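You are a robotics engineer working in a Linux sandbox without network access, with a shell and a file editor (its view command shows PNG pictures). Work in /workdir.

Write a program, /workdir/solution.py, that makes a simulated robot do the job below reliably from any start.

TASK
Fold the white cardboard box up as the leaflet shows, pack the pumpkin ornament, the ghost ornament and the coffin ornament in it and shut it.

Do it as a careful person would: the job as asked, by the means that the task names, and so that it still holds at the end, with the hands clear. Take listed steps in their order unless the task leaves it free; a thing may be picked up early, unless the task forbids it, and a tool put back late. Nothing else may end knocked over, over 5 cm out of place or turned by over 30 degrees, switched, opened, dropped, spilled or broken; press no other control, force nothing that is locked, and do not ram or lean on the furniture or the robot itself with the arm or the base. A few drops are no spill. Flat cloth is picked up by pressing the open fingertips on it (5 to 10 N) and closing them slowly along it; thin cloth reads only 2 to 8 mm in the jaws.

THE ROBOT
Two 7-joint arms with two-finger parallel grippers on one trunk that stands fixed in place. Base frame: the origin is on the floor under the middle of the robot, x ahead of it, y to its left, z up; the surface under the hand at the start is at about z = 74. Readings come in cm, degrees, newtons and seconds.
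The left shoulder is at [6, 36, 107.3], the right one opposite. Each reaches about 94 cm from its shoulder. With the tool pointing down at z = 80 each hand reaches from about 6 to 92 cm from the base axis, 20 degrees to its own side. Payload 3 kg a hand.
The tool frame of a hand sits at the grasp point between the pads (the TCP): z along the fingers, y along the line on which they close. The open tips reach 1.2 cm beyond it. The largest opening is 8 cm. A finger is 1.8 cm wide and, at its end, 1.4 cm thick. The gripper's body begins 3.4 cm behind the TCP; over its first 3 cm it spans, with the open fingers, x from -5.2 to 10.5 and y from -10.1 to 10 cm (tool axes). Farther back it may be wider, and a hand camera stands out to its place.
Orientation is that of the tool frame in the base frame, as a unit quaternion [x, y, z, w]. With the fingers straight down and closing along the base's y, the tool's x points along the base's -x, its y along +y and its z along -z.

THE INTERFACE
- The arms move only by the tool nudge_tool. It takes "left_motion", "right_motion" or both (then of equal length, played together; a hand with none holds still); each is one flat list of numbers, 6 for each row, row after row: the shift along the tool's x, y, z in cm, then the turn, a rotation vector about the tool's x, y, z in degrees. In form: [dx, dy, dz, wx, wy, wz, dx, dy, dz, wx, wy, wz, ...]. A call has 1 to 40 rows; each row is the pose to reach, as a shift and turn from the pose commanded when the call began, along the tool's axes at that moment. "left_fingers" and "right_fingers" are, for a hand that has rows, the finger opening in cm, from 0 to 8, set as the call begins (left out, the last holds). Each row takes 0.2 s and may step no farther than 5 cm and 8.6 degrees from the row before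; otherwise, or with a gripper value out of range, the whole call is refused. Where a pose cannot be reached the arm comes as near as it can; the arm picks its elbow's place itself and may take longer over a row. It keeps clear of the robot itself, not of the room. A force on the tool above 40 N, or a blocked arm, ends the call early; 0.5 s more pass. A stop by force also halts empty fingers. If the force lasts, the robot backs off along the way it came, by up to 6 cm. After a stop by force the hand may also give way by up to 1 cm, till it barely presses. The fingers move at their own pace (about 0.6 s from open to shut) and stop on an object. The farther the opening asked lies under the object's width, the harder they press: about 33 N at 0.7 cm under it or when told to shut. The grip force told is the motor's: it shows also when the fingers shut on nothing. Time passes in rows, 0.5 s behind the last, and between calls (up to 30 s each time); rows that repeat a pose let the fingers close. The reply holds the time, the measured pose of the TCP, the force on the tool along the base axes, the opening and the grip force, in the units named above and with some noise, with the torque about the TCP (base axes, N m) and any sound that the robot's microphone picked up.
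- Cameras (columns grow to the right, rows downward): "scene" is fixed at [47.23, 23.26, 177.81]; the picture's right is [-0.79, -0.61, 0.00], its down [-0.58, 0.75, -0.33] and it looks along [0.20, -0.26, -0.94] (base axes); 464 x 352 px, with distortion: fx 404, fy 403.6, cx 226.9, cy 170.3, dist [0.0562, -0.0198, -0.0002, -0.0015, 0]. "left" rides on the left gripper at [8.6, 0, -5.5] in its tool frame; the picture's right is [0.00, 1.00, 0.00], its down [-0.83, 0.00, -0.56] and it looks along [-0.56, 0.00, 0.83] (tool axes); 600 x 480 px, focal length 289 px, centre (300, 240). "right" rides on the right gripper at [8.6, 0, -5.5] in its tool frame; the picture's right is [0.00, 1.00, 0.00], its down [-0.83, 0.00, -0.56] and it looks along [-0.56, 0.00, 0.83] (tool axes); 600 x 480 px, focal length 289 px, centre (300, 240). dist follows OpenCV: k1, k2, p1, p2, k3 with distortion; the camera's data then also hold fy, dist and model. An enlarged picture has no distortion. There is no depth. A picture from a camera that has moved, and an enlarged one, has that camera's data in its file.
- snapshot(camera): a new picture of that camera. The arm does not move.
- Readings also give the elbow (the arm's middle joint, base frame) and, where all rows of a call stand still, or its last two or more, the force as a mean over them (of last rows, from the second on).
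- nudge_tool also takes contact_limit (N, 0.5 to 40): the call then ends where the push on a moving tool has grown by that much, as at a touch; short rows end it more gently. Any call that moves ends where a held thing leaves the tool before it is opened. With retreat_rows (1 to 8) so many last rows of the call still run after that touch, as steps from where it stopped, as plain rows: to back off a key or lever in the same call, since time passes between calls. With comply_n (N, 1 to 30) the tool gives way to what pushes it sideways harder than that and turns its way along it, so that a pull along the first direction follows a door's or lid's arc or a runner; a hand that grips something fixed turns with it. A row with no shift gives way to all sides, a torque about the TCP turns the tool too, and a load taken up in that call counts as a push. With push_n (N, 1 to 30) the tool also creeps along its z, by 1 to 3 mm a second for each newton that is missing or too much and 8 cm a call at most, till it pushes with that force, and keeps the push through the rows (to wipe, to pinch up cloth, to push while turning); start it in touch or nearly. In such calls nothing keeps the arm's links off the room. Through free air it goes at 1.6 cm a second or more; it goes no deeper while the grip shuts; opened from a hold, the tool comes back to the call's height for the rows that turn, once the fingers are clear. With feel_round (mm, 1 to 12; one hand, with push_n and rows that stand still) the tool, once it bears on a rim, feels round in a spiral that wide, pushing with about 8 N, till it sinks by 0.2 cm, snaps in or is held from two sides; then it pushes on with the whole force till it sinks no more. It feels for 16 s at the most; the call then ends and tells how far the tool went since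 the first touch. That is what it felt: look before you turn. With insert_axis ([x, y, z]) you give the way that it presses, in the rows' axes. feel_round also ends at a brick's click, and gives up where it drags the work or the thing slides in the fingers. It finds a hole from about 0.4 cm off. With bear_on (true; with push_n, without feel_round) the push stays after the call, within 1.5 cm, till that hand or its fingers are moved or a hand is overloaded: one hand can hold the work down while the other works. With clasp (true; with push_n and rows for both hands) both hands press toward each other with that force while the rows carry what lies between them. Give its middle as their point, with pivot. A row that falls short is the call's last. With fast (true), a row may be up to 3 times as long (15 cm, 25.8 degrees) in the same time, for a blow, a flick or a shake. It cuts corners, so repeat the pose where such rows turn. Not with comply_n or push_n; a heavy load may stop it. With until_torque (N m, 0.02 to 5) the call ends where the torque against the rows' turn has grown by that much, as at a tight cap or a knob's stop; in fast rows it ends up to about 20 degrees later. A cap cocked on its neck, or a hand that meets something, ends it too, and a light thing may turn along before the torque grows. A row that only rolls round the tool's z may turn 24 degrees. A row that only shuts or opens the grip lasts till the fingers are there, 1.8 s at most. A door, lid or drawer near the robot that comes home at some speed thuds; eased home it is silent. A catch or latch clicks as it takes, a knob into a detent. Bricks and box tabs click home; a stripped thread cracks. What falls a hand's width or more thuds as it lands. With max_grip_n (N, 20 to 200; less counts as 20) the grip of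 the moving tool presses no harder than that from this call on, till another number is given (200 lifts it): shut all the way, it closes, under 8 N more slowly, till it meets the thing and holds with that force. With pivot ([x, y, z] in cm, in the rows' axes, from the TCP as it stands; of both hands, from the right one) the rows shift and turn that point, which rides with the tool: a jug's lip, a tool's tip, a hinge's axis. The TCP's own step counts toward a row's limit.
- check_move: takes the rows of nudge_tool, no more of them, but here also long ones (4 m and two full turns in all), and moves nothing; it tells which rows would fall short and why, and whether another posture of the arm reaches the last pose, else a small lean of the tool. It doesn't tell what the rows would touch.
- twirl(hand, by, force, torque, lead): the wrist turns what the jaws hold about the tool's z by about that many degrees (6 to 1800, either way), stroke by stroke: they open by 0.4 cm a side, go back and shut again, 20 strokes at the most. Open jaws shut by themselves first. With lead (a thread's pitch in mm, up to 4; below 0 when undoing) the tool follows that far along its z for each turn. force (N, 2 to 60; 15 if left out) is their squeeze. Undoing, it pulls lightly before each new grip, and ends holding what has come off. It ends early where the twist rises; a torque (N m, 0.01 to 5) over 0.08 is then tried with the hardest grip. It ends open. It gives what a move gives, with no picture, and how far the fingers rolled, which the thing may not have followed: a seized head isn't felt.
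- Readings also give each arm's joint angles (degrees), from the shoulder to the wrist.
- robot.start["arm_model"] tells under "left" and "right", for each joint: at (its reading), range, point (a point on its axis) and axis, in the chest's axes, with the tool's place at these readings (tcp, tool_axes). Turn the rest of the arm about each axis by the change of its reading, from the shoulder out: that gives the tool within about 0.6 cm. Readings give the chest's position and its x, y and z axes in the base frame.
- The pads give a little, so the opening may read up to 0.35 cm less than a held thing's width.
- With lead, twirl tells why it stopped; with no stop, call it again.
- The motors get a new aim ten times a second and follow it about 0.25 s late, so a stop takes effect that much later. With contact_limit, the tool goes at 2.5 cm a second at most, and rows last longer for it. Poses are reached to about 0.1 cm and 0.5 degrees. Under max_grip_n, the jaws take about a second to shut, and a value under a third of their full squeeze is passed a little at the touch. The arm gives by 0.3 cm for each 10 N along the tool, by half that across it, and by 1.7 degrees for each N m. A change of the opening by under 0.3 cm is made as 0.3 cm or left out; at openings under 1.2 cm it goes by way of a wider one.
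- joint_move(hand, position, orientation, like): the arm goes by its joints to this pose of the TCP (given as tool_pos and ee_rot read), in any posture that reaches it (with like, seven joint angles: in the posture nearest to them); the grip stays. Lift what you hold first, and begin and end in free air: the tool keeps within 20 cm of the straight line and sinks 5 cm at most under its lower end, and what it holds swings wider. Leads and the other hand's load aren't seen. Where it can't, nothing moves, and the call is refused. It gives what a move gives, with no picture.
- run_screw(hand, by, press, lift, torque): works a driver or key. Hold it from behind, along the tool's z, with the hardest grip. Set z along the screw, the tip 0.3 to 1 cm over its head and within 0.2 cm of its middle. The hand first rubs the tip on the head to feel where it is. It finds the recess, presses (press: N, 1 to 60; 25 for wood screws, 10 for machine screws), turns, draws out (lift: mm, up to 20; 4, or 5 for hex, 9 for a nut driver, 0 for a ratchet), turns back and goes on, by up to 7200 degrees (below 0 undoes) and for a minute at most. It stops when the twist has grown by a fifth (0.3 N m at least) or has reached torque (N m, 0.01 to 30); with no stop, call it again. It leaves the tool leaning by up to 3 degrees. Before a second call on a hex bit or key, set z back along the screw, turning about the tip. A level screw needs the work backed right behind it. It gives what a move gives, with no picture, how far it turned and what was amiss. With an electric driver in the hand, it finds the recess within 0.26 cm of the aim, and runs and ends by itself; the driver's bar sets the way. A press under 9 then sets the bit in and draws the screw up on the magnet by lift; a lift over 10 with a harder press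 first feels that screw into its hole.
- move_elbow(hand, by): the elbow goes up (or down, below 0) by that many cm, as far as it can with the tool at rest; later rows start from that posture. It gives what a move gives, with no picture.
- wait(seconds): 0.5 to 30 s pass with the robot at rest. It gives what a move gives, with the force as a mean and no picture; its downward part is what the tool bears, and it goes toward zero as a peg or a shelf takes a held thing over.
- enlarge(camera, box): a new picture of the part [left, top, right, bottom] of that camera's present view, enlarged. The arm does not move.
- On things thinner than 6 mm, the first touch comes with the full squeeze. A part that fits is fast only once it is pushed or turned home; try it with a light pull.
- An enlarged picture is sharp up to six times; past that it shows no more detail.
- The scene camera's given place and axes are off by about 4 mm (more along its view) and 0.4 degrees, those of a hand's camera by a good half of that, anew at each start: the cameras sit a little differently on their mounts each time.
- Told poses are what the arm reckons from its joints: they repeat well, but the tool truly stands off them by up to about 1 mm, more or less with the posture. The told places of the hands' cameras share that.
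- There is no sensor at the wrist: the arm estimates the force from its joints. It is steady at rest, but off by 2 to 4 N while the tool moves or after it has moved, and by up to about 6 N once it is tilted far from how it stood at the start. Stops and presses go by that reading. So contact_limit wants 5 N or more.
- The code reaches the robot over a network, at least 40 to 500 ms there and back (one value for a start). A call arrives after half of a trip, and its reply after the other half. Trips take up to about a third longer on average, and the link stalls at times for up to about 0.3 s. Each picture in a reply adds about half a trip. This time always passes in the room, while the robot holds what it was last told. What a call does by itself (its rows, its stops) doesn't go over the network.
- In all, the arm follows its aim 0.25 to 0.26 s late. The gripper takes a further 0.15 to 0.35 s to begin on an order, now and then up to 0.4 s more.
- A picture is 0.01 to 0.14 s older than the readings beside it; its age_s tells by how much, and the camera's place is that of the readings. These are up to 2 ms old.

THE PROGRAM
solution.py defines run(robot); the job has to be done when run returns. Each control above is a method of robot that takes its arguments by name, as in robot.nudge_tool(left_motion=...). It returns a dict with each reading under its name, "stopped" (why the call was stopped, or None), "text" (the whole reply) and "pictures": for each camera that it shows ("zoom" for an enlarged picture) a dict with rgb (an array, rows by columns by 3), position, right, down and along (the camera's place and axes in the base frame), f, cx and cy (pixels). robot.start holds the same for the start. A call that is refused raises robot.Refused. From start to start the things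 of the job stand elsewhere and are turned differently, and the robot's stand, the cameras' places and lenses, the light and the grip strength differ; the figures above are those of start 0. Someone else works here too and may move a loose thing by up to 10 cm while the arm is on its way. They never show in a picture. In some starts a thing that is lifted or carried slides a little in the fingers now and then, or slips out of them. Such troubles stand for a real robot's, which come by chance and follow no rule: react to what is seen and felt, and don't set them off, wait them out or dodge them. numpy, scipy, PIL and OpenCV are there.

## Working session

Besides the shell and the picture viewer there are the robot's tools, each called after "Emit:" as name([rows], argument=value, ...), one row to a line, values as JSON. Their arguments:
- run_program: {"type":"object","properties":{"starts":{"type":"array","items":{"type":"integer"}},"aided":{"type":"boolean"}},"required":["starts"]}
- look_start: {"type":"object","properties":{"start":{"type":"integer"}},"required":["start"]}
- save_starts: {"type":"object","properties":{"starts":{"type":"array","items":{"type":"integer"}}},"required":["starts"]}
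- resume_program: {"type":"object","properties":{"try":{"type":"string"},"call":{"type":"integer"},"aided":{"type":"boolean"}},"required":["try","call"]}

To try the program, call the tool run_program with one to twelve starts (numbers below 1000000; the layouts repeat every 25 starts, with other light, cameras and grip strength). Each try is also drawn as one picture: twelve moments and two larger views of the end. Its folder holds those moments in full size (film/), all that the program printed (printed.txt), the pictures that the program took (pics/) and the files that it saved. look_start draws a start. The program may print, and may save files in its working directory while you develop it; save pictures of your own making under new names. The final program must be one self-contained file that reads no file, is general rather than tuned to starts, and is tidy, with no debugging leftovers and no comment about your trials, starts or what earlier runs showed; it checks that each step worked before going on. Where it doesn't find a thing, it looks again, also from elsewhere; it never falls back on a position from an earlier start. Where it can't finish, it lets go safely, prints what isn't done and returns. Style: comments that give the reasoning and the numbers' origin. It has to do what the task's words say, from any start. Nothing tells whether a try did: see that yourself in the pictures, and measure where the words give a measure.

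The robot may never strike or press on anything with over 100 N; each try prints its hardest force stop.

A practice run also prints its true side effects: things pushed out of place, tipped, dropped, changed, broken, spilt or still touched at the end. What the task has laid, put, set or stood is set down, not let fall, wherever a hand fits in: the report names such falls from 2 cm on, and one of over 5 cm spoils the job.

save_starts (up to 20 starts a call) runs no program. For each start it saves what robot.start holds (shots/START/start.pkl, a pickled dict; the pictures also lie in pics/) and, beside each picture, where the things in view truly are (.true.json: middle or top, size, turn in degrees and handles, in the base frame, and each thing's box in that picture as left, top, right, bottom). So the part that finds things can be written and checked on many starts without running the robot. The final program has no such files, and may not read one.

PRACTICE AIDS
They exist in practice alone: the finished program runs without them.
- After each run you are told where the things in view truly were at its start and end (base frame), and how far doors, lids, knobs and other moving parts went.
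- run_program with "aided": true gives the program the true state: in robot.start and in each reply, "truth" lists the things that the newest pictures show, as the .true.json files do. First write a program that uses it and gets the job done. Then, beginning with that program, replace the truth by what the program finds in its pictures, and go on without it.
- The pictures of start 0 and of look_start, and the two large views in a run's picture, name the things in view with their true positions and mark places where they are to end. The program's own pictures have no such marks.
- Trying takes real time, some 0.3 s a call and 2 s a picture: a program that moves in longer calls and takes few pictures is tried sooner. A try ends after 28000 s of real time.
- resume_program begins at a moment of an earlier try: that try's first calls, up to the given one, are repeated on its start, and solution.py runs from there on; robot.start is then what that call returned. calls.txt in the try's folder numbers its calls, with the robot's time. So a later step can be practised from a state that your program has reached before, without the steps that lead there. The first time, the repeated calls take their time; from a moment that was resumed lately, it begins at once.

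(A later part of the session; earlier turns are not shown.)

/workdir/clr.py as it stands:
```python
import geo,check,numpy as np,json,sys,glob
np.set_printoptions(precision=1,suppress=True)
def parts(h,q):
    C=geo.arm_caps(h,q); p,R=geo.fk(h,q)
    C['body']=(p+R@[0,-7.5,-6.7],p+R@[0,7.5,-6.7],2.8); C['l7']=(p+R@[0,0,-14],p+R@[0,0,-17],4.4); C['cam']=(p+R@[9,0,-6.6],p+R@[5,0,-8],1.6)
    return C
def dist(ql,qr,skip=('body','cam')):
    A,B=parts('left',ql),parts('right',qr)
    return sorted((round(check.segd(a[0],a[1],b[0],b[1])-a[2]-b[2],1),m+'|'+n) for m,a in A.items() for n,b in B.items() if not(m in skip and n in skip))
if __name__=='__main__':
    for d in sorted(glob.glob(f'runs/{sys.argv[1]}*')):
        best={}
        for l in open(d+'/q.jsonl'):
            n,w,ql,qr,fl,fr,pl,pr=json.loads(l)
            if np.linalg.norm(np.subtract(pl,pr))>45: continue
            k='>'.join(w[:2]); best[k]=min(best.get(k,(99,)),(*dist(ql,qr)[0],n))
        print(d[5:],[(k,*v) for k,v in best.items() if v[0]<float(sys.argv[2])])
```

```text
truly, at the end (base frame, cm): white cardboard box middle [59.1, 19.4, 74.1], turned -180.0 degrees; pumpkin ornament middle [62.2, 17.6, 75.2], turned -93.0 degrees; white cardboard box inside top [59.1, 19.2, 74.3], turned -180.0 degrees; ghost ornament middle [55.7, 17.1, 75.2], turned -89.0 degrees; coffin ornament middle [57.2, 22.4, 75.2], turned 0.0 degrees; white cardboard box wall top middle [59.1, 27.2, 79.0], turned to 91.3 degrees (shut 90.0, open 0.0); white cardboard box front wall middle [59.1, 27.6, 76.6], turned to 89.5 degrees (shut 90.0, open 0.0); white cardboard box inner wall middle [59.1, 26.9, 76.6], turned to 89.2 degrees (shut 90.0, open 0.0); white cardboard box right side middle [51.4, 19.4, 76.6], turned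 to 89.6 degrees (shut 90.0, open 0.0); white cardboard box right lid wing middle [52.0, 18.9, 76.9], turned to 94.2 degrees (shut 90.0, open 0.0); white cardboard box lid middle [59.1, 18.7, 78.8], turned to 94.4 degrees (shut 90.0, open 0.0); white cardboard box right back ear middle [54.2, 11.5, 76.6], turned to 89.5 degrees (shut 90.0, open 0.0); folded orange t-shirt middle [70.6, 54.6, 77.1], turned -89.0 degrees; white cardboard box left lid wing middle [66.1, 19.0, 76.9], turned to 94.5 degrees (shut 90.0, open 0.0); white cardboard box left side middle [66.8, 19.4, 76.6], turned to 89.6 degrees (shut 90.0, open 0.0); white cardboard box back wall middle [59.1, 11.1, 76.6], turned to 87.6 degrees (shut 90.0, open 0.0)
truly, parts that move: white cardboard box right back ear turns from 90 (shut) to 0 (open) degrees: 0 at the start, -16.3 to 160.3 on the way, 89.5 at the end; white cardboard box right side turns from 90 (shut) to 0 (open) degrees: -0 at the start, -0 to 143.5 on the way, 89.6 at the end; white cardboard box right lid wing turns from 90 (shut) to 0 (open) degrees: 0 at the start, 0 to 161.5 on the way, 94.2 at the end; white cardboard box right front ear turns from 90 (shut) to 0 (open) degrees: -0 at the start, -15.9 to 158.3 on the way, 89.6 at the end; white cardboard box back wall turns from 90 (shut) to 0 (open) degrees: -0 at the start, -0.1 to 90.5 on the way, 87.6 at the end; white cardboard box lid flap turns from 90 (shut) to 0 (open) degrees: 0 at the start, 0 to 111 on the way, 83.7 at the end; white cardboard box lid turns from 90 (shut) to 0 (open) degrees: 0 at the start, -3.3 to 94.5 on the way, 94.4 at the end; white cardboard box front wall turns from 90 (shut) to 0 (open) degrees: -0 at the start, -0 to 90.6 on the way, 89.5 at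 the end

start 279: the program ran to its end; ended at 1181 s after 629 calls; force stops 0; side effects: none; picture: runs/081_start279/film.png
truly, at the start (base frame, cm): white cardboard box middle [71.7, 18.3, 74.1], turned 173.0 degrees; pumpkin ornament middle [60.1, -21.8, 75.8], turned -80.0 degrees; white cardboard box inside top [71.6, 18.1, 74.3], turned 173.0 degrees; ghost ornament middle [68.6, -20.4, 75.8], turned -80.0 degrees; coffin ornament middle [77.2, -19.0, 75.8], turned -80.0 degrees; white cardboard box right side middle [61.6, 19.5, 74.1], turned to -0.0 degrees (shut 90.0, open 0.0); white cardboard box right front ear middle [62.9, 30.2, 74.1], turned to -0.0 degrees (shut 90.0, open 0.0); white cardboard box right back ear middle [60.4, 9.0, 74.1], turned to 0.0 degrees (shut 90.0, open 0.0); pumpkin lid middle [78.6, -36.5, 77.7], turned -90.0 degrees; white cardboard box front wall middle [72.9, 28.8, 74.1], turned to -0.0 degrees (shut 90.0, open 0.0); white cardboard box wall top middle [73.3, 31.6, 74.1], turned to -0.0 degrees (shut 90.0, open 0.0); ornament board middle [68.6, -20.4, 74.4], turned -80.0 degrees; white cardboard box inner wall middle [73.6, 34.3, 74.1], turned to 0.0 degrees (shut 90.0, open 0.0); white cardboard box back wall middle [70.4, 7.7, 74.1], turned to -0.0 degrees (shut 90.0, open 0.0); plywood bat middle [85.8, -36.5, 77.6], turned -90.0 degrees; white cardboard box right lid wing middle [60.1, -1.5, 74.1], turned to 0.0 degrees (shut 90.0, open 0.0)
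truly, at the end (base frame, cm): white cardboard box middle [59.2, 17.8, 74.1], turned -179.0 degrees; pumpkin ornament middle [62.4, 15.6, 75.2], turned -88.0 degrees; white cardboard box inside top [59.2, 17.6, 74.3], turned -179.0 degrees; ghost ornament middle [56.0, 15.1, 75.2], turned -88.0 degrees; coffin ornament middle [57.4, 20.7, 75.2], turned 0.0 degrees; white cardboard box wall top middle [59.1, 25.6, 79.0], turned to 90.9 degrees (shut 90.0, open 0.0); white cardboard box front wall middle [59.1, 25.9, 76.6], turned to 89.5 degrees (shut 90.0, open 0.0); white cardboard box inner wall middle [59.1, 25.3, 76.6], turned to 89.6 degrees (shut 90.0, open 0.0); white cardboard box right side middle [51.5, 17.7, 76.6], turned to 89.6 degrees (shut 90.0, open 0.0); white cardboard box right lid wing middle [52.1, 17.2, 76.9], turned to 93.9 degrees (shut 90.0, open 0.0); white cardboard box lid middle [59.2, 17.1, 78.8], turned to 94.6 degrees (shut 90.0, open 0.0); folded orange t-shirt middle [70.6, 54.6, 77.1], turned -89.0 degrees; white cardboard box right back ear middle [54.4, 9.9, 76.6], turned to 89.4 degrees (shut 90.0, open 0.0); white cardboard box left lid wing middle [66.2, 17.4, 76.9], turned to 94.9 degrees (shut 90.0, open 0.0); folded orange t-shirt middle [71.6, 55.0, 75.0], turned -91.0 degrees; white cardboard box left side middle [66.9, 17.8, 76.6], turned to 89.6 degrees (shut 90.0, open 0.0)
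truly, parts that move: white cardboard box right side turns from 90 (shut) to 0 (open) degrees: -0 at the start, -0 to 142.2 on the way, 89.6 at the end; white cardboard box right front ear turns from 90 (shut) to 0 (open) degrees: -0 at the start, -12.5 to 158.9 on the way, 89.6 at the end; white cardboard box right back ear turns from 90 (shut) to 0 (open) degrees: 0 at the start, -12.8 to 159 on the way, 89.4 at the end; white cardboard box front wall turns from 90 (shut) to 0 (open) degrees: -0 at the start, -0 to 90.6 on the way, 89.5 at the end; white cardboard box wall top turns from 90 (shut) to 0 (open) degrees: -0 at the start, -0 to 92.9 on the way, 90.9 at the end; white cardboard box inner wall turns from 90 (shut) to 0 (open) degrees: 0 at the start, 0 to 105.4 on the way, 89.6 at the end; white cardboard box back wall turns from 90 (shut) to 0 (open) degrees: -0 at the start, -1.6 to 90.5 on the way, 87.6 at the end; white cardboard box right lid wing turns from 90 (shut) to 0 (open) degrees: 0 at the start, 0 to 160.3 on the way, 93.9 at the end

start 280: the program ran to its end; ended at 1357 s after 626 calls; force stops 0; side effects: none; picture: runs/081_start280/film.png
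truly, at the start (base frame, cm): white cardboard box middle [69.8, 8.2, 74.1], turned -169.0 degrees; pumpkin ornament middle [58.3, -28.8, 75.8], turned -103.0 degrees; white cardboard box inside top [69.8, 8.0, 74.3], turned -169.0 degrees; ghost ornament middle [66.7, -30.6, 75.8], turned -103.0 degrees; coffin ornament middle [75.3, -32.6, 75.8], turned -103.0 degrees; ornament board middle [66.7, -30.6, 74.4], turned -103.0 degrees; pumpkin lid middle [78.6, -46.5, 77.7], turned -90.0 degrees; white cardboard box right side middle [59.9, 6.2, 74.1], turned to -0.0 degrees (shut 90.0, open 0.0); white cardboard box right front ear middle [57.8, 16.7, 74.1], turned to -0.0 degrees (shut 90.0, open 0.0); white cardboard box right lid wing middle [65.0, -14.3, 74.1], turned to 0.0 degrees (shut 90.0, open 0.0); white cardboard box right back ear middle [62.0, -4.2, 74.1], turned to 0.0 degrees (shut 90.0, open 0.0); white cardboard box lid flap middle [75.8, -21.6, 74.1], turned to 0.0 degrees (shut 90.0, open 0.0); plywood bat middle [85.8, -46.5, 77.6], turned -90.0 degrees
truly, at the end (base frame, cm): white cardboard box middle [63.6, 9.2, 74.1], turned -179.0 degrees; pumpkin ornament middle [66.6, 7.3, 75.2], turned -86.0 degrees; white cardboard box inside top [63.6, 9.0, 74.3], turned -179.0 degrees; ghost ornament middle [60.1, 6.7, 75.2], turned -90.0 degrees; coffin ornament middle [61.7, 12.2, 75.2], turned 0.0 degrees; ornament board middle [66.7, -30.6, 74.4], turned -103.0 degrees; folded orange t-shirt middle [70.6, 44.5, 77.1], turned -89.0 degrees; white cardboard box wall top middle [63.5, 17.1, 79.1], turned to 89.5 degrees (shut 90.0, open 0.0); folded orange t-shirt middle [71.6, 44.9, 75.0], turned -91.0 degrees; white cardboard box front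 wall middle [63.5, 17.4, 76.6], turned to 89.5 degrees (shut 90.0, open 0.0); white cardboard box inner wall middle [63.5, 16.7, 76.6], turned to 91.0 degrees (shut 90.0, open 0.0); white cardboard box right side middle [55.9, 9.1, 76.6], turned to 89.5 degrees (shut 90.0, open 0.0); white cardboard box right lid wing middle [56.6, 8.7, 77.0], turned to 96.1 degrees (shut 90.0, open 0.0)
truly, parts that move: white cardboard box right side turns from 90 (shut) to 0 (open) degrees: -0 at the start, -0 to 142.8 on the way, 89.5 at the end; white cardboard box right front ear turns from 90 (shut) to 0 (open) degrees: -0 at the start, -13.8 to 158.6 on the way, 89.6 at the end; white cardboard box right lid wing turns from 90 (shut) to 0 (open) degrees: 0 at the start, 0 to 163.9 on the way, 96.1 at the end; white cardboard box right back ear turns from 90 (shut) to 0 (open) degrees: 0 at the start, -14.1 to 156.9 on the way, 89.4 at the end; white cardboard box lid flap turns from 90 (shut) to 0 (open) degrees: 0 at the start, -16.9 to 110.5 on the way, 84.3 at the end; white cardboard box inner wall turns from 90 (shut) to 0 (open) degrees: 0 at the start, 0 to 110.9 on the way, 91 at the end; white cardboard box wall top turns from 90 (shut) to 0 (open) degrees: -0 at the start, -0 to 89.5 on the way, 89.5 at the end; white cardboard box front wall turns from 90 (shut) to 0 (open) degrees: -0 at the start, -0 to 90.6 on the way, 89.5 at the end

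start 281: the program ran to its end; ended at 1181 s after 628 calls; force stops 0; side effects: none; picture: runs/081_start281/film.png
truly, at the start (base frame, cm): white cardboard box middle [69.9, 17.9, 74.1], turned -175.0 degrees; pumpkin ornament middle [61.0, -19.3, 75.8], turned -95.0 degrees; white cardboard box inside top [69.9, 17.8, 74.3], turned -175.0 degrees; ghost ornament middle [69.6, -20.1, 75.8], turned -95.0 degrees; coffin ornament middle [78.4, -20.9, 75.8], turned -95.0 degrees; ornament board middle [69.6, -20.1, 74.4], turned -95.0 degrees; pumpkin lid middle [78.6, -36.5, 77.7], turned -90.0 degrees; white cardboard box right side middle [59.8, 17.0, 74.1], turned to -0.0 degrees (shut 90.0, open 0.0); white cardboard box right front ear middle [58.8, 27.7, 74.1], turned to -0.0 degrees (shut 90.0, open 0.0); white cardboard box lid flap middle [72.6, -12.3, 74.1], turned to 0.0 degrees (shut 90.0, open 0.0); plywood bat middle [85.8, -36.5, 77.6], turned -90.0 degrees; white cardboard box right back ear middle [60.8, 6.5, 74.1], turned to 0.0 degrees (shut 90.0, open 0.0); white cardboard box front wall middle [68.9, 28.5, 74.1], turned to -0.0 degrees (shut 90.0, open 0.0); hopper tube middle [92.8, -36.5, 81.0], turned -90.0 degrees; hopper parts board middle [87.6, -36.5, 75.0], turned -90.0 degrees; white cardboard box wall top middle [68.7, 31.3, 74.1], turned to -0.0 degrees (shut 90.0, open 0.0)
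truly, at the end (base frame, cm): white cardboard box middle [59.1, 17.8, 74.1], turned -180.0 degrees; pumpkin ornament middle [62.2, 15.8, 75.2], turned -87.0 degrees; white cardboard box inside top [59.1, 17.6, 74.3], turned -180.0 degrees; ghost ornament middle [55.7, 15.2, 75.2], turned -90.0 degrees; coffin ornament middle [57.3, 20.7, 75.2], turned 0.0 degrees; white cardboard box wall top middle [59.0, 25.6, 79.0], turned to 91.6 degrees (shut 90.0, open 0.0); white cardboard box front wall middle [59.0, 25.9, 76.6], turned to 89.5 degrees (shut 90.0, open 0.0); white cardboard box inner wall middle [59.0, 25.3, 76.6], turned to 88.9 degrees (shut 90.0, open 0.0); white cardboard box right side middle [51.4, 17.7, 76.6], turned to 89.5 degrees (shut 90.0, open 0.0); white cardboard box right lid wing middle [52.0, 17.3, 76.9], turned to 94.0 degrees (shut 90.0, open 0.0); white cardboard box lid middle [59.1, 17.1, 78.8], turned to 94.2 degrees (shut 90.0, open 0.0); folded orange t-shirt middle [70.6, 54.5, 77.1], turned -89.0 degrees; white cardboard box right back ear middle [54.3, 9.9, 76.6], turned to 89.4 degrees (shut 90.0, open 0.0); white cardboard box left lid wing middle [66.2, 17.4, 76.9], turned to 93.8 degrees (shut 90.0, open 0.0); folded orange t-shirt middle [71.6, 54.9, 75.0], turned -91.0 degrees; white cardboard box left side middle [66.8, 17.8, 76.6], turned to 89.5 degrees (shut 90.0, open 0.0)
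truly, parts that move: white cardboard box right side turns from 90 (shut) to 0 (open) degrees: -0 at the start, -0 to 142.9 on the way, 89.5 at the end; white cardboard box right front ear turns from 90 (shut) to 0 (open) degrees: -0 at the start, -14 to 160 on the way, 89.6 at the end; white cardboard box lid flap turns from 90 (shut) to 0 (open) degrees: 0 at the start, -15.9 to 108.8 on the way, 84 at the end; white cardboard box right back ear turns from 90 (shut) to 0 (open) degrees: 0 at the start, -14.2 to 156.9 on the way, 89.4 at the end; white cardboard box front wall turns from 90 (shut) to 0 (open) degrees: -0 at the start, -0 to 90.6 on the way, 89.5 at the end; white cardboard box wall top turns from 90 (shut) to 0 (open) degrees: -0 at the start, -0 to 97.6 on the way, 91.6 at the end; white cardboard box inner wall turns from 90 (shut) to 0 (open) degrees: 0 at the start, 0 to 105.2 on the way, 88.9 at the end; white cardboard box right lid wing turns from 90 (shut) to 0 (open) degrees: 0 at the start, 0 to 162.6 on the way, 94 at the end

start 282: the program ran to its end; ended at 1287 s after 635 calls; force stops 0; side effects: none; picture: runs/081_start282/film.png
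truly, at the start (base frame, cm): white cardboard box middle [67.4, 16.0, 74.1], turned -173.0 degrees; pumpkin ornament middle [60.8, -21.4, 75.8], turned -88.0 degrees; white cardboard box inside top [67.4, 15.8, 74.3], turned -173.0 degrees; ghost ornament middle [69.4, -21.1, 75.8], turned -88.0 degrees; coffin ornament middle [78.2, -20.8, 75.8], turned -88.0 degrees; white cardboard box right front ear middle [56.1, 25.5, 74.1], turned to -0.0 degrees (shut 90.0, open 0.0); white cardboard box wall top middle [65.8, 29.3, 74.1], turned to -0.0 degrees (shut 90.0, open 0.0); white cardboard box front wall middle [66.1, 26.6, 74.1], turned to -0.0 degrees (shut 90.0, open 0.0); white cardboard box inner wall middle [65.5, 32.1, 74.1], turned to 0.0 degrees (shut 90.0, open 0.0); white cardboard box right side middle [57.4, 14.8, 74.1], turned to -0.0 degrees (shut 90.0, open 0.0); white cardboard box left front ear middle [76.1, 27.9, 74.1], turned to -0.0 degrees (shut 90.0, open 0.0); white cardboard box left side middle [77.4, 17.2, 74.1], turned to -0.0 degrees (shut 90.0, open 0.0); white cardboard box right back ear middle [58.6, 4.3, 74.1], turned to 0.0 degrees (shut 90.0, open 0.0); white cardboard box back wall middle [68.7, 5.5, 74.1], turned to -0.0 degrees (shut 90.0, open 0.0); ornament board middle [69.4, -21.1, 74.4], turned -88.0 degrees; pumpkin lid middle [78.6, -36.5, 77.7], turned -90.0 degrees
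truly, at the end (base frame, cm): white cardboard box middle [60.6, 16.1, 74.1], turned -180.0 degrees; pumpkin ornament middle [63.7, 14.1, 75.2], turned -88.0 degrees; white cardboard box inside top [60.6, 16.0, 74.3], turned -180.0 degrees; ghost ornament middle [57.2, 13.6, 75.2], turned -91.0 degrees; coffin ornament middle [58.8, 18.9, 75.2], turned 0.0 degrees; white cardboard box wall top middle [60.5, 24.0, 79.1], turned to 90.3 degrees (shut 90.0, open 0.0); white cardboard box front wall middle [60.5, 24.3, 76.6], turned to 89.5 degrees (shut 90.0, open 0.0); white cardboard box inner wall middle [60.5, 23.7, 76.6], turned to 90.2 degrees (shut 90.0, open 0.0); white cardboard box right side middle [52.9, 16.1, 76.6], turned to 89.5 degrees (shut 90.0, open 0.0); white cardboard box right lid wing middle [53.5, 15.7, 76.9], turned to 93.5 degrees (shut 90.0, open 0.0); white cardboard box lid middle [60.6, 15.4, 78.8], turned to 94.4 degrees (shut 90.0, open 0.0); folded orange t-shirt middle [70.6, 54.5, 77.1], turned -89.0 degrees; folded orange t-shirt middle [71.6, 54.9, 75.0], turned -91.0 degrees; white cardboard box right back ear middle [55.6, 8.3, 76.6], turned to 89.5 degrees (shut 90.0, open 0.0)
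truly, parts that move: white cardboard box right front ear turns from 90 (shut) to 0 (open) degrees: -0 at the start, -14.5 to 158 on the way, 89.6 at the end; white cardboard box wall top turns from 90 (shut) to 0 (open) degrees: -0 at the start, -0 to 90.3 on the way, 90.3 at the end; white cardboard box front wall turns from 90 (shut) to 0 (open) degrees: -0 at the start, -0 to 90.6 on the way, 89.5 at the end; white cardboard box inner wall turns from 90 (shut) to 0 (open) degrees: 0 at the start, 0 to 110.6 on the way, 90.2 at the end; white cardboard box right side turns from 90 (shut) to 0 (open) degrees: -0 at the start, -0 to 143.2 on the way, 89.5 at the end; white cardboard box left front ear turns from 90 (shut) to 0 (open) degrees: -0 at the start, -12.3 to 157.1 on the way, 89.6 at the end; white cardboard box left side turns from 90 (shut) to 0 (open) degrees: -0 at the start, -0 to 142.1 on the way, 89.5 at the end; white cardboard box right back ear turns from 90 (shut) to 0 (open) degrees: 0 at the start, -14.8 to 158.7 on the way, 89.5 at the end

start 284: the program ran to its end; ended at 1197 s after 629 calls; force stops 0; side effects: none; picture: runs/081_start284/film.png
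truly, at the start (base frame, cm): white cardboard box middle [70.4, 23.5, 74.1], turned 171.0 degrees; pumpkin ornament middle [64.4, -22.5, 75.8], turned -87.0 degrees; white cardboard box inside top [70.4, 23.4, 74.3], turned 171.0 degrees; ghost ornament middle [72.9, -22.0, 75.8], turned -87.0 degrees; coffin ornament middle [81.7, -21.5, 75.8], turned -87.0 degrees; white cardboard box right side middle [60.4, 25.1, 74.1], turned to -0.0 degrees (shut 90.0, open 0.0); white cardboard box right back ear middle [58.8, 14.7, 74.1], turned to 0.0 degrees (shut 90.0, open 0.0); white cardboard box back wall middle [68.8, 13.0, 74.1], turned to -0.0 degrees (shut 90.0, open 0.0); white cardboard box right front ear middle [62.1, 35.7, 74.1], turned to -0.0 degrees (shut 90.0, open 0.0); white cardboard box front wall middle [72.1, 34.0, 74.1], turned to -0.0 degrees (shut 90.0, open 0.0); white cardboard box wall top middle [72.5, 36.8, 74.1], turned to -0.0 degrees (shut 90.0, open 0.0); white cardboard box left side middle [80.4, 22.0, 74.1], turned to -0.0 degrees (shut 90.0, open 0.0); white cardboard box inner wall middle [72.9, 39.5, 74.1], turned to 0.0 degrees (shut 90.0, open 0.0); white cardboard box left back ear middle [78.8, 11.5, 74.1], turned to 0.0 degrees (shut 90.0, open 0.0); white cardboard box right lid wing middle [58.2, 4.2, 74.1], turned to 0.0 degrees (shut 90.0, open 0.0); white cardboard box left front ear middle [82.1, 32.6, 74.1], turned to -0.0 degrees (shut 90.0, open 0.0)
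truly, at the end (base frame, cm): white cardboard box middle [61.6, 15.0, 74.1], turned 180.0 degrees; pumpkin ornament middle [64.7, 13.0, 75.2], turned -95.0 degrees; white cardboard box inside top [61.6, 14.8, 74.3], turned 180.0 degrees; ghost ornament middle [58.3, 12.5, 75.2], turned -90.0 degrees; coffin ornament middle [59.7, 17.9, 75.2], turned -1.0 degrees; white cardboard box wall top middle [61.6, 22.9, 79.1], turned to 90.0 degrees (shut 90.0, open 0.0); white cardboard box front wall middle [61.6, 23.2, 76.6], turned to 89.5 degrees (shut 90.0, open 0.0); white cardboard box inner wall middle [61.6, 22.5, 76.6], turned to 90.5 degrees (shut 90.0, open 0.0); white cardboard box right side middle [53.9, 15.0, 76.6], turned to 89.6 degrees (shut 90.0, open 0.0); white cardboard box right lid wing middle [54.5, 14.6, 76.9], turned to 93.2 degrees (shut 90.0, open 0.0); white cardboard box lid middle [61.6, 14.3, 78.8], turned to 94.6 degrees (shut 90.0, open 0.0); folded orange t-shirt middle [70.6, 54.6, 77.1], turned -89.0 degrees; folded orange t-shirt middle [71.6, 55.0, 75.0], turned -91.0 degrees
truly, parts that move: white cardboard box right side turns from 90 (shut) to 0 (open) degrees: -0 at the start, -0 to 142.9 on the way, 89.6 at the end; white cardboard box right back ear turns from 90 (shut) to 0 (open) degrees: 0 at the start, -14.2 to 158.5 on the way, 89.5 at the end; white cardboard box back wall turns from 90 (shut) to 0 (open) degrees: -0 at the start, -0.3 to 90.5 on the way, 87.6 at the end; white cardboard box right front ear turns from 90 (shut) to 0 (open) degrees: -0 at the start, -14 to 157.9 on the way, 89.6 at the end; white cardboard box front wall turns from 90 (shut) to 0 (open) degrees: -0 at the start, -0 to 90.6 on the way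, 89.5 at the end; white cardboard box wall top turns from 90 (shut) to 0 (open) degrees: -0 at the start, -0 to 90 on the way, 90 at the end; white cardboard box left side turns from 90 (shut) to 0 (open) degrees: -0 at the start, -0 to 142.1 on the way, 89.6 at the end; white cardboard box inner wall turns from 90 (shut) to 0 (open) degrees: 0 at the start, 0 to 107.2 on the way, 90.5 at the end
```

```bash
cd /workdir; python3 rep.py 081 | cut -c1-150
```

```text
## 270 | DONE end [622] t1292 box(63,-3,0) FW=90 BW=88 lid=94 flap=84 fw=94 nw=94
   [49] right hand would fall short: row 1, 2 (row 1: the arm is stretched; short by 6.2 cm and 7.0 degrees; no clear posture reaches the last pose fr
   [220] square_sides
   [280] look r s0.86 (60.9,9.6,1) e[ 0.08 -0.02 0.3 ] FW=90/90 WT=88/80 IW=91/99
   [327] look r s0.90 (63.4,-2.9,0) e[0.17 0.02 0.29] BW=37/-0 lid=0/-0
   [458] set_down
   [495] set_down
   [532] set_down
   [579] swing_lid_over
   [596] look l s0.80 (63.4,-2.8,0) e[0.12 0.15 0.23] WT=88/81 IW=91/98 BW=87/88 lid=94/94 flap=36/86 7s
   [609] level_top
   [614] look l s0.85 (63.6,-2.8,0) e[0.32 0.14 0.22] BW=87/88 lid=91/94 flap=43/84
## 272 | DONE end [634] t1192 box(64,-2,-1) FW=90 BW=88 lid=94 flap=84 fw=94 nw=93
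   [185] look r s0.90 (60.7,8.9,1) e[-0.09 -0.29 -0.21]
   [258] STOP stopped in row 5 (right hand): the held thing left the tool
   [294] look r s0.76 (61.1,9.1,1) e[-0.15 -0.18 -0.21] FW=90/90 WT=88/81 IW=91/98
   [340] look r s0.90 (63.6,-2.6,-1) e[-0.09 -0.2 -0.76] BW=36/0 lid=1/-0
   [472] set_down
   [509] set_down
   [546] set_down
   [610] look l s0.78 (64.0,-2.6,-1) e[ 0.01 -0.07 0.2 ] WT=88/82 IW=91/97 BW=87/88 lid=94/94 flap=31/85 9s
   [621] level_top
   [626] look l s0.67 (64.0,-2.6,-1) e[ 0.06 -0.07 0.17] BW=87/88 lid=93/94 flap=36/84 9s
## 275 | DONE end [621] t1216 box(60,16,-180) FW=90 BW=88 lid=95 flap=83 fw=95 nw=94
   [79] look l s0.69 (75.3,21.3,156) e[-0.07 -0.16 -0.32] NS=82/83
   [221] square_sides
   [253] STOP stopped in row 4 (left hand): the held thing left the tool
   [284] level_top
   [284] seat_tabs
   [322] look l s0.87 (63.7,20.3,-179) e[-0.09 -0.17 -0.32] BW=37/-0 lid=-1/-0
   [387] lift_edge off[0.1 0.3] nw=12
   [498] set_down
   [534] set_down
   [580] swing_lid_over
   [597] look r s0.84 (59.9,16.0,-180) e[-0.08 -0.19 0.21] BW=86/88 lid=92/95 flap=36/85
   [613] look r s0.74 (59.9,16.0,-180) e[-0.11 -0.23 0.27] BW=87/88 lid=93/95 flap=36/83 9s
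## 276 | DONE end [623] t1162 box(59,18,-180) FW=90 BW=88 lid=94 flap=84 fw=93 nw=94
   [74] bend_inward off[ 1. -0.4] NS=81
   [252] STOP stopped in row 4 (left hand): the held thing left the tool
   [320] look l s0.90 (63.6,22.2,-180) e[-0.04 -0.1 0.26] BW=36/-0 lid=1/-0
   [463] set_down
   [500] set_down
   [537] set_down
   [583] swing_lid_over
   [600] look r s0.73 (58.8,18.1,-180) e[-0.26 -0.25 0.41] BW=88/88 lid=91/94 flap=41/86 9s
   [615] look r s0.90 (59.3,18.0,-180) e[ 0.23 -0.26 0.42] BW=88/88 lid=91/94 flap=43/84
## 277 | DONE end [633] t1246 box(59,20,-180) FW=90 BW=88 lid=94 flap=84 fw=93 nw=94
   [271] STOP stopped in row 6 (left hand): the held thing left the tool
   [288] level_top
   [288] seat_tabs
   [326] look l s0.92 (63.7,24.3,-179) e[-0.05 -0.11 0.01] BW=36/0 lid=1/-0
   [471] set_down
   [508] set_down
   [545] set_down
   [592] swing_lid_over
   [609] look r s0.82 (59.3,20.4,-179) e[ 0.29 -0.09 0.65] BW=87/88 lid=91/94 flap=39/86
   [625] look r s0.87 (58.9,20.3,-179) e[-0.12 -0.19 0.72] BW=88/88 lid=91/94 flap=43/84
## 278 | DONE end [625] t1277 box(59,19,-180) FW=90 BW=88 lid=94 flap=84 fw=94 nw=94
   [221] square_sides
   [282] level_top
   [282] seat_tabs
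   [320] look l s0.90 (63.5,23.2,180) e[ 0.04 -0.1 -0.02] BW=36/-0 lid=1/-0
   [463] set_down
   [500] set_down
   [537] set_down
   [584] swing_lid_over
   [601] look r s0.73 (59.0,19.3,-180) e[-0.09 -0.14 0.21] BW=87/88 lid=92/94 flap=36/85 9s
   [612] level_top
   [617] look r s0.86 (59.0,19.3,-180) e[-0.1 -0.13 0.13] BW=88/88 lid=92/94 flap=39/84
## 279 | DONE end [629] t1180 box(59,18,-179) FW=90 BW=88 lid=95 flap=84 fw=95 nw=94
   [223] square_sides
   [267] STOP stopped in row 3 (left hand): the held thing left the tool
   [322] look l s0.90 (63.4,21.4,180) e[-0.03 -0.16 -0.07] BW=37/90 lid=-1/-0
   [588] swing_lid_over
   [605] look r s0.80 (59.0,17.6,-180) e[-0.16 -0.14 0.26] BW=87/88 lid=93/94 flap=36/85 9s
   [621] look r s0.76 (59.0,17.6,-180) e[-0.18 -0.21 -0.57] BW=87/88 lid=93/95 flap=36/84 10s
## 280 | DONE end [626] t1356 box(64,9,-179) FW=90 BW=88 lid=94 flap=84 fw=94 nw=96
   [281] level_top
   [281] seat_tabs
   [319] look l s0.91 (63.7,19.2,-179) e[ 0.02 -0.13 0.32] BW=38/-0 lid=-1/-0
   [463] set_down
   [500] set_down
   [537] set_down
   [585] swing_lid_over
   [602] look r s0.80 (63.7,9.1,-179) e[ 0.14 -0.14 0.15] WT=88/82 IW=91/97 BW=88/88 lid=94/94 flap=36/86 7s
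   [613] level_top
   [618] look r s0.96 (63.7,9.1,-179) e[ 0.13 -0.11 0.23] BW=88/88 lid=93/94 flap=36/84
## 281 | DONE end [628] t1181 box(59,18,-180) FW=90 BW=88 lid=94 flap=84 fw=94 nw=94
   [267] STOP stopped in row 6 (left hand): the held thing left the tool
   [284] level_top
   [284] seat_tabs
   [322] look l s0.84 (63.6,21.6,-180) e[ 0.11 -0.06 -0.55] BW=37/-0 lid=-2/-0
   [398] look r s0.98 (63.8,21.4,-180) e[ 0.09 -0.28 -0.65] lid=0/0 fw=96/95 nw=96/95
   [467] set_down
   [503] set_down
   [540] set_down
   [587] swing_lid_over
   [604] look r s0.97 (59.1,17.5,-180) e[-0.02 -0.29 0.43] BW=87/88 lid=94/94 flap=45/86
   [620] look r s0.86 (59.0,17.5,-180) e[-0.05 -0.28 0.48] BW=87/88 lid=93/94 flap=39/84
## 282 | DONE end [635] t1287 box(61,16,-180) FW=90 BW=88 lid=94 flap=84 fw=95 nw=94
   [223] square_sides
   [283] look l s0.80 (60.9,16.0,-180) e[ 0.04 -0.11 -0.55] FW=90/90 WT=88/80 IW=91/99
   [291] level_top
   [291] seat_tabs
   [329] look l s0.91 (63.4,19.9,-180) e[ 0.01 -0.07 0.26] BW=36/-0 lid=1/-0
   [472] set_down
   [509] set_down
   [546] set_down
   [593] swing_lid_over
   [610] look r s0.94 (60.4,16.0,-180) e[-0.18 -0.09 0.09] WT=88/80 IW=91/99 BW=86/88 lid=93/94 flap=39/86
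   [627] look r s0.80 (60.4,16.0,180) e[-0.18 -0.14 -0.05] BW=87/88 lid=93/94 flap=36/84 10s
## 284 | DONE end [629] t1197 box(62,15,-180) FW=90 BW=88 lid=95 flap=84 fw=94 nw=93
   [274] look l s0.87 (60.6,19.2,-179) e[ 0.03 -0.1 0.2 ] FW=90/90 WT=88/81 IW=91/98
   [283] level_top
   [283] seat_tabs
   [321] look l s0.89 (63.5,19.7,-180) e[ 0. -0.11 0.07] BW=37/-0 lid=0/-0
   [465] set_down
   [502] set_down
   [539] set_down
   [588] swing_lid_over
   [605] look r s0.81 (61.5,14.9,180) e[-0.06 -0.08 -0.07] WT=88/82 IW=91/97 BW=87/88 lid=95/94 flap=36/85
   [616] level_top
   [621] look r s0.81 (61.5,14.9,180) e[-0.07 -0.08 -0.08] BW=87/88 lid=93/95 flap=36/84
## 288 | DONE end [618] t1177 box(64,0,0) FW=90 BW=88 lid=94 flap=84 fw=94 nw=93
   [253] STOP stopped in row 4 (right hand): the held thing left the tool
   [264] STOP stopped in row 4 (right hand): the held thing left the tool
   [270] STOP stopped in row 8 (right hand): the held thing left the tool
   [287] level_top
   [287] seat_tabs
   [325] look r s0.94 (63.5,0.4,-0) e[-0.02 0.06 -0.26] BW=36/-0 lid=1/-0
   [456] set_down
   [493] set_down
   [530] set_down
   [576] swing_lid_over
   [593] look l s0.80 (63.6,0.3,-0) e[-0.09 0.09 -0.29] BW=87/88 lid=93/94 flap=34/86
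   [605] level_top
   [610] look l s0.89 (63.7,0.3,-0) e[-0.05 0.12 -0.35] BW=87/88 lid=93/94 flap=36/84
```

```bash
cd /workdir; for d in runs/081_*; do echo -n "${d#runs/081_start}: "; sed -n '/== .*shut/,$p' $d/log.txt | grep -E "press |swing_lid|tuck_flap|press_lid" | head -5 | sed -e 's/  */ /g' -e 's/\[[0-9]*\]//' -e 's/lag\[[^]]*\]//' -e 's/ [FN][BF]E=[0-9]*//g' -e 's/ [fn]w=[0-9]*//g' | tr '\n' '|' | cut -c1-230; echo; done; python3 clr.py 081 7
```

```text
270:   press  F16 FW=90 WT=81|  press  F18 BW=87 lid=65|  swing_lid_over |  tuck_flap lid=83 flap=92|  press_lid_home lid=94 flap=86|

272:   press  F12 off[0.2 0.1] WT=82|  press  F18 off[0.2 0.1] BW=84 lid=69|  swing_lid_over off[0.2 0.1]|  tuck_flap off[0.1 0.2] BW=87 lid=84 flap=92|  press_lid_home off[0.1 0.3] lid=94 flap=85|

275:   press  F13 |  press  F18 BW=84 lid=68|  swing_lid_over |  tuck_flap off[ 0. -0.2] BW=87 lid=85 flap=91|  press_lid_home off[ 0. -0.3] lid=95 flap=85|

276:   press  F16 |  press  F17 BW=87 lid=66|  swing_lid_over |  tuck_flap lid=84 flap=92|  press_lid_home lid=94 flap=86|

277:   press  F15 WT=86|  press  F18 BW=89 lid=62|  swing_lid_over |  tuck_flap off[0.2 0. ] BW=87 lid=83 flap=92|  press_lid_home off[0.2 0. ] lid=94 flap=86|

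278:   press  F16 |  press  F20 BW=89 lid=63|  swing_lid_over |  tuck_flap lid=84 flap=92|  press_lid_home lid=94 flap=86|

279:   press  F17 |  press  F18 BW=89 lid=63|  swing_lid_over |  tuck_flap lid=83 flap=93|  press_lid_home lid=94 flap=86|

280:   press  F15 |  press  F18 BW=89 lid=63|  swing_lid_over |  tuck_flap BW=87 lid=83 flap=92|  press_lid_home lid=94 flap=86|

281:   press  F16 |  press  F19 BW=88 lid=65|  swing_lid_over |  tuck_flap lid=84 flap=92|  press_lid_home lid=94 flap=86|

282:   press  F18 |  press  F17 BW=89 lid=63|  swing_lid_over |  tuck_flap lid=83 flap=92|  press_lid_home lid=94 flap=86|

284:   press  F15 |  press  F19 BW=87 lid=65|  swing_lid_over |  tuck_flap lid=84 flap=92|  press_lid_home lid=94 flap=86|

288:   press  F11 |  press  F18 BW=86 lid=66|  swing_lid_over |  tuck_flap lid=83 flap=92|  press_lid_home lid=94 flap=86|

081_start270 [('raise_sides>raise_side', np.float64(5.9), 'wrist|cam', 75), ('fold_ears>fold_ear', np.float64(3.9), 'l7|cam', 196), ('fold_ears', np.float64(5.7), 'wrist|cam', 199), ('lock_front_wall>square_sides', np.float64(3.3), 'wrist|l6', 219), ('lock_front_wall>raise_front_wall', np.float64(4.4), 'wrist|cam', 241), ('lock_front_wall>roll_front_wall', np.float64(2.5), 'wrist|l6', 254), ('lock_front_wall>seat_tabs', np.float64(2.9), 'wrist|l6', 265), ('raise_back_wall', np.float64(6.3), 'cam|l6', 316), ('fold_lid_panels>fold_wing', np.float64(4.0), 'cam|wrist', 398), ('fold_lid_panels>fold_flap', np.float64(5.9), 'wrist|wrist', 417)]
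081_start272 [('raise_sides>raise_side', np.float64(3.9), 'cam|plate', 76), ('fold_ears>fold_ear', np.float64(4.0), 'cam|l7', 164), ('fold_ears', np.float64(6.4), 'wrist|cam', 199), ('lock_front_wall>square_sides', np.float64(4.1), 'wrist|l6', 217), ('lock_front_wall>raise_front_wall', np.float64(4.7), 'l7|cam', 242), ('lock_front_wall>roll_front_wall', np.float64(2.5), 'wrist|l6', 255), ('lock_front_wall>seat_tabs', np.float64(3.1), 'wrist|l6', 287), ('raise_back_wall', np.float64(6.4), 'cam|l6', 329), ('fold_lid_panels>fold_wing', np.float64(4.1), 'cam|wrist', 412), ('fold_lid_panels>fold_flap', np.float64(6.4), 'wrist|wrist', 431)]
081_start275 [('raise_sides>raise_side', np.float64(5.7), 'cam|wrist', 74), ('fold_ears>look', np.float64(5.1), 'wrist|body', 150), ('fold_ears>fold_ear', np.float64(4.0), 'l7|cam', 157), ('fold_ears', np.float64(5.9), 'wrist|cam', 167), ('lock_front_wall>raise_front_wall', np.float64(5.0), 'cam|l7', 242), ('lock_front_wall>roll_front_wall', np.float64(5.2), 'body|l7', 255), ('lock_front_wall>seat_tabs', np.float64(6.2), 'body|l7', 258), ('raise_back_wall', np.float64(5.6), 'wrist|body', 311), ('fold_lid_panels>fold_wing', np.float64(4.8), 'wrist|cam', 391), ('fold_lid_panels>fold_flap', np.float64(6.1), 'wrist|body', 398)]
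081_start276 [('raise_sides>raise_side', np.float64(6.0), 'cam|wrist', 74), ('fold_ears>look', np.float64(4.6), 'wrist|body', 150), ('fold_ears>fold_ear', np.float64(4.0), 'l7|cam', 164), ('fold_ears', np.float64(5.7), 'wrist|cam', 167), ('lock_front_wall>raise_front_wall', np.float64(4.9), 'cam|l7', 241), ('lock_front_wall>roll_front_wall', np.float64(5.3), 'body|l7', 254), ('lock_front_wall>seat_tabs', np.float64(5.4), 'wrist|wrist', 262), ('raise_back_wall', np.float64(5.2), 'plate|body', 309), ('fold_lid_panels>fold_wing', np.float64(4.9), 'wrist|cam', 390), ('fold_lid_panels>fold_flap', np.float64(5.7), 'wrist|body', 397)]
081_start277 [('raise_sides>raise_side', np.float64(4.9), 'cam|wrist', 76), ('fold_ears>fold_ear', np.float64(4.0), 'l7|cam', 166), ('lock_front_wall>raise_front_wall', np.float64(5.0), 'cam|l7', 245), ('lock_front_wall>roll_front_wall', np.float64(5.0), 'body|l7', 257), ('lock_front_wall>seat_tabs', np.float64(6.0), 'body|l7', 260), ('raise_back_wall', np.float64(6.5), 'l6|cam', 315), ('fold_lid_panels>fold_wing', np.float64(4.4), 'wrist|cam', 397), ('fold_lid_panels>fold_flap', np.float64(6.4), 'cam|l7', 411)]
081_start278 [('raise_sides>raise_side', np.float64(5.9), 'cam|wrist', 75), ('fold_ears>fold_ear', np.float64(3.9), 'cam|l7', 197), ('fold_ears', np.float64(6.4), 'wrist|cam', 167), ('lock_front_wall>raise_front_wall', np.float64(5.1), 'cam|l7', 242), ('lock_front_wall>roll_front_wall', np.float64(5.1), 'body|l7', 254), ('lock_front_wall>seat_tabs', np.float64(6.2), 'body|l7', 257), ('raise_back_wall', np.float64(6.5), 'l6|cam', 309), ('fold_lid_panels>fold_wing', np.float64(4.6), 'wrist|cam', 390), ('fold_lid_panels>fold_flap', np.float64(6.0), 'wrist|body', 397)]
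081_start279 [('raise_sides>raise_side', np.float64(4.7), 'cam|wrist', 77), ('fold_ears>look', np.float64(4.6), 'wrist|body', 151), ('fold_ears>fold_ear', np.float64(4.0), 'cam|l7', 191), ('fold_ears', np.float64(5.6), 'wrist|cam', 168), ('lock_front_wall>raise_front_wall', np.float64(5.0), 'cam|l7', 244), ('lock_front_wall>roll_front_wall', np.float64(5.0), 'body|l7', 256), ('lock_front_wall>seat_tabs', np.float64(6.1), 'wrist|wrist', 266), ('raise_back_wall', np.float64(5.0), 'plate|body', 311), ('fold_lid_panels>fold_wing', np.float64(4.8), 'wrist|cam', 393), ('fold_lid_panels>fold_flap', np.float64(5.5), 'wrist|body', 400)]
081_start280 [('raise_sides>raise_side', np.float64(4.7), 'cam|wrist', 75), ('fold_ears>look', np.float64(6.3), 'wrist|body', 150), ('fold_ears>fold_ear', np.float64(3.9), 'cam|l7', 196), ('fold_ears', np.float64(5.9), 'wrist|cam', 167), ('lock_front_wall>raise_front_wall', np.float64(5.1), 'cam|l7', 241), ('lock_front_wall>roll_front_wall', np.float64(5.1), 'body|l7', 253), ('lock_front_wall>seat_tabs', np.float64(6.2), 'body|l7', 265), ('raise_back_wall', np.float64(5.2), 'plate|body', 308), ('fold_lid_panels>fold_wing', np.float64(4.7), 'wrist|cam', 390), ('fold_lid_panels>fold_flap', np.float64(5.8), 'wrist|body', 397)]
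081_start281 [('raise_sides>raise_side', np.float64(5.3), 'cam|wrist', 74), ('fold_ears>look', np.float64(5.1), 'wrist|body', 150), ('fold_ears>fold_ear', np.float64(4.1), 'cam|l7', 190), ('fold_ears', np.float64(5.7), 'wrist|cam', 167), ('lock_front_wall>raise_front_wall', np.float64(5.1), 'cam|l7', 242), ('lock_front_wall>roll_front_wall', np.float64(5.0), 'body|l7', 254), ('lock_front_wall>seat_tabs', np.float64(6.1), 'body|l7', 257), ('raise_back_wall', np.float64(5.2), 'plate|body', 311), ('fold_lid_panels>fold_wing', np.float64(4.9), 'wrist|cam', 393), ('fold_lid_panels>fold_flap', np.float64(5.7), 'wrist|body', 400)]
081_start282 [('raise_sides>raise_side', np.float64(4.8), 'cam|wrist', 76), ('fold_ears>fold_ear', np.float64(3.9), 'cam|l7', 198), ('lock_front_wall>raise_front_wall', np.float64(4.9), 'cam|l7', 244), ('lock_front_wall>roll_front_wall', np.float64(5.0), 'body|l7', 256), ('lock_front_wall>seat_tabs', np.float64(6.2), 'body|l7', 259), ('raise_back_wall', np.float64(6.4), 'l6|cam', 318), ('fold_lid_panels>fold_wing', np.float64(4.5), 'wrist|cam', 399), ('fold_lid_panels>fold_flap', np.float64(6.5), 'cam|l7', 414)]
081_start284 [('raise_sides>raise_side', np.float64(5.3), 'cam|wrist', 76), ('fold_ears>fold_ear', np.float64(3.9), 'cam|l7', 197), ('lock_front_wall>raise_front_wall', np.float64(5.1), 'cam|l7', 243), ('lock_front_wall>roll_front_wall', np.float64(5.1), 'body|l7', 255), ('lock_front_wall>seat_tabs', np.float64(6.3), 'body|l7', 258), ('raise_back_wall', np.float64(6.5), 'l6|cam', 310), ('fold_lid_panels>fold_wing', np.float64(4.5), 'wrist|cam', 392), ('fold_lid_panels>fold_flap', np.float64(6.5), 'cam|l7', 407)]
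081_start288 [('raise_sides>raise_side', np.float64(4.6), 'cam|wrist', 77), ('fold_ears>fold_ear', np.float64(3.8), 'l7|cam', 190), ('fold_ears', np.float64(5.4), 'wrist|cam', 200), ('lock_front_wall>square_sides', np.float64(3.0), 'wrist|l6', 220), ('lock_front_wall>raise_front_wall', np.float64(4.3), 'wrist|cam', 242), ('lock_front_wall>roll_front_wall', np.float64(2.7), 'wrist|l6', 256), ('lock_front_wall>seat_tabs', np.float64(2.7), 'wrist|l6', 261), ('raise_back_wall', np.float64(6.5), 'cam|l6', 314), ('fold_lid_panels>fold_wing', np.float64(4.2), 'cam|wrist', 396), ('fold_lid_panels>fold_flap', np.float64(5.9), 'wrist|wrist', 415)]
```

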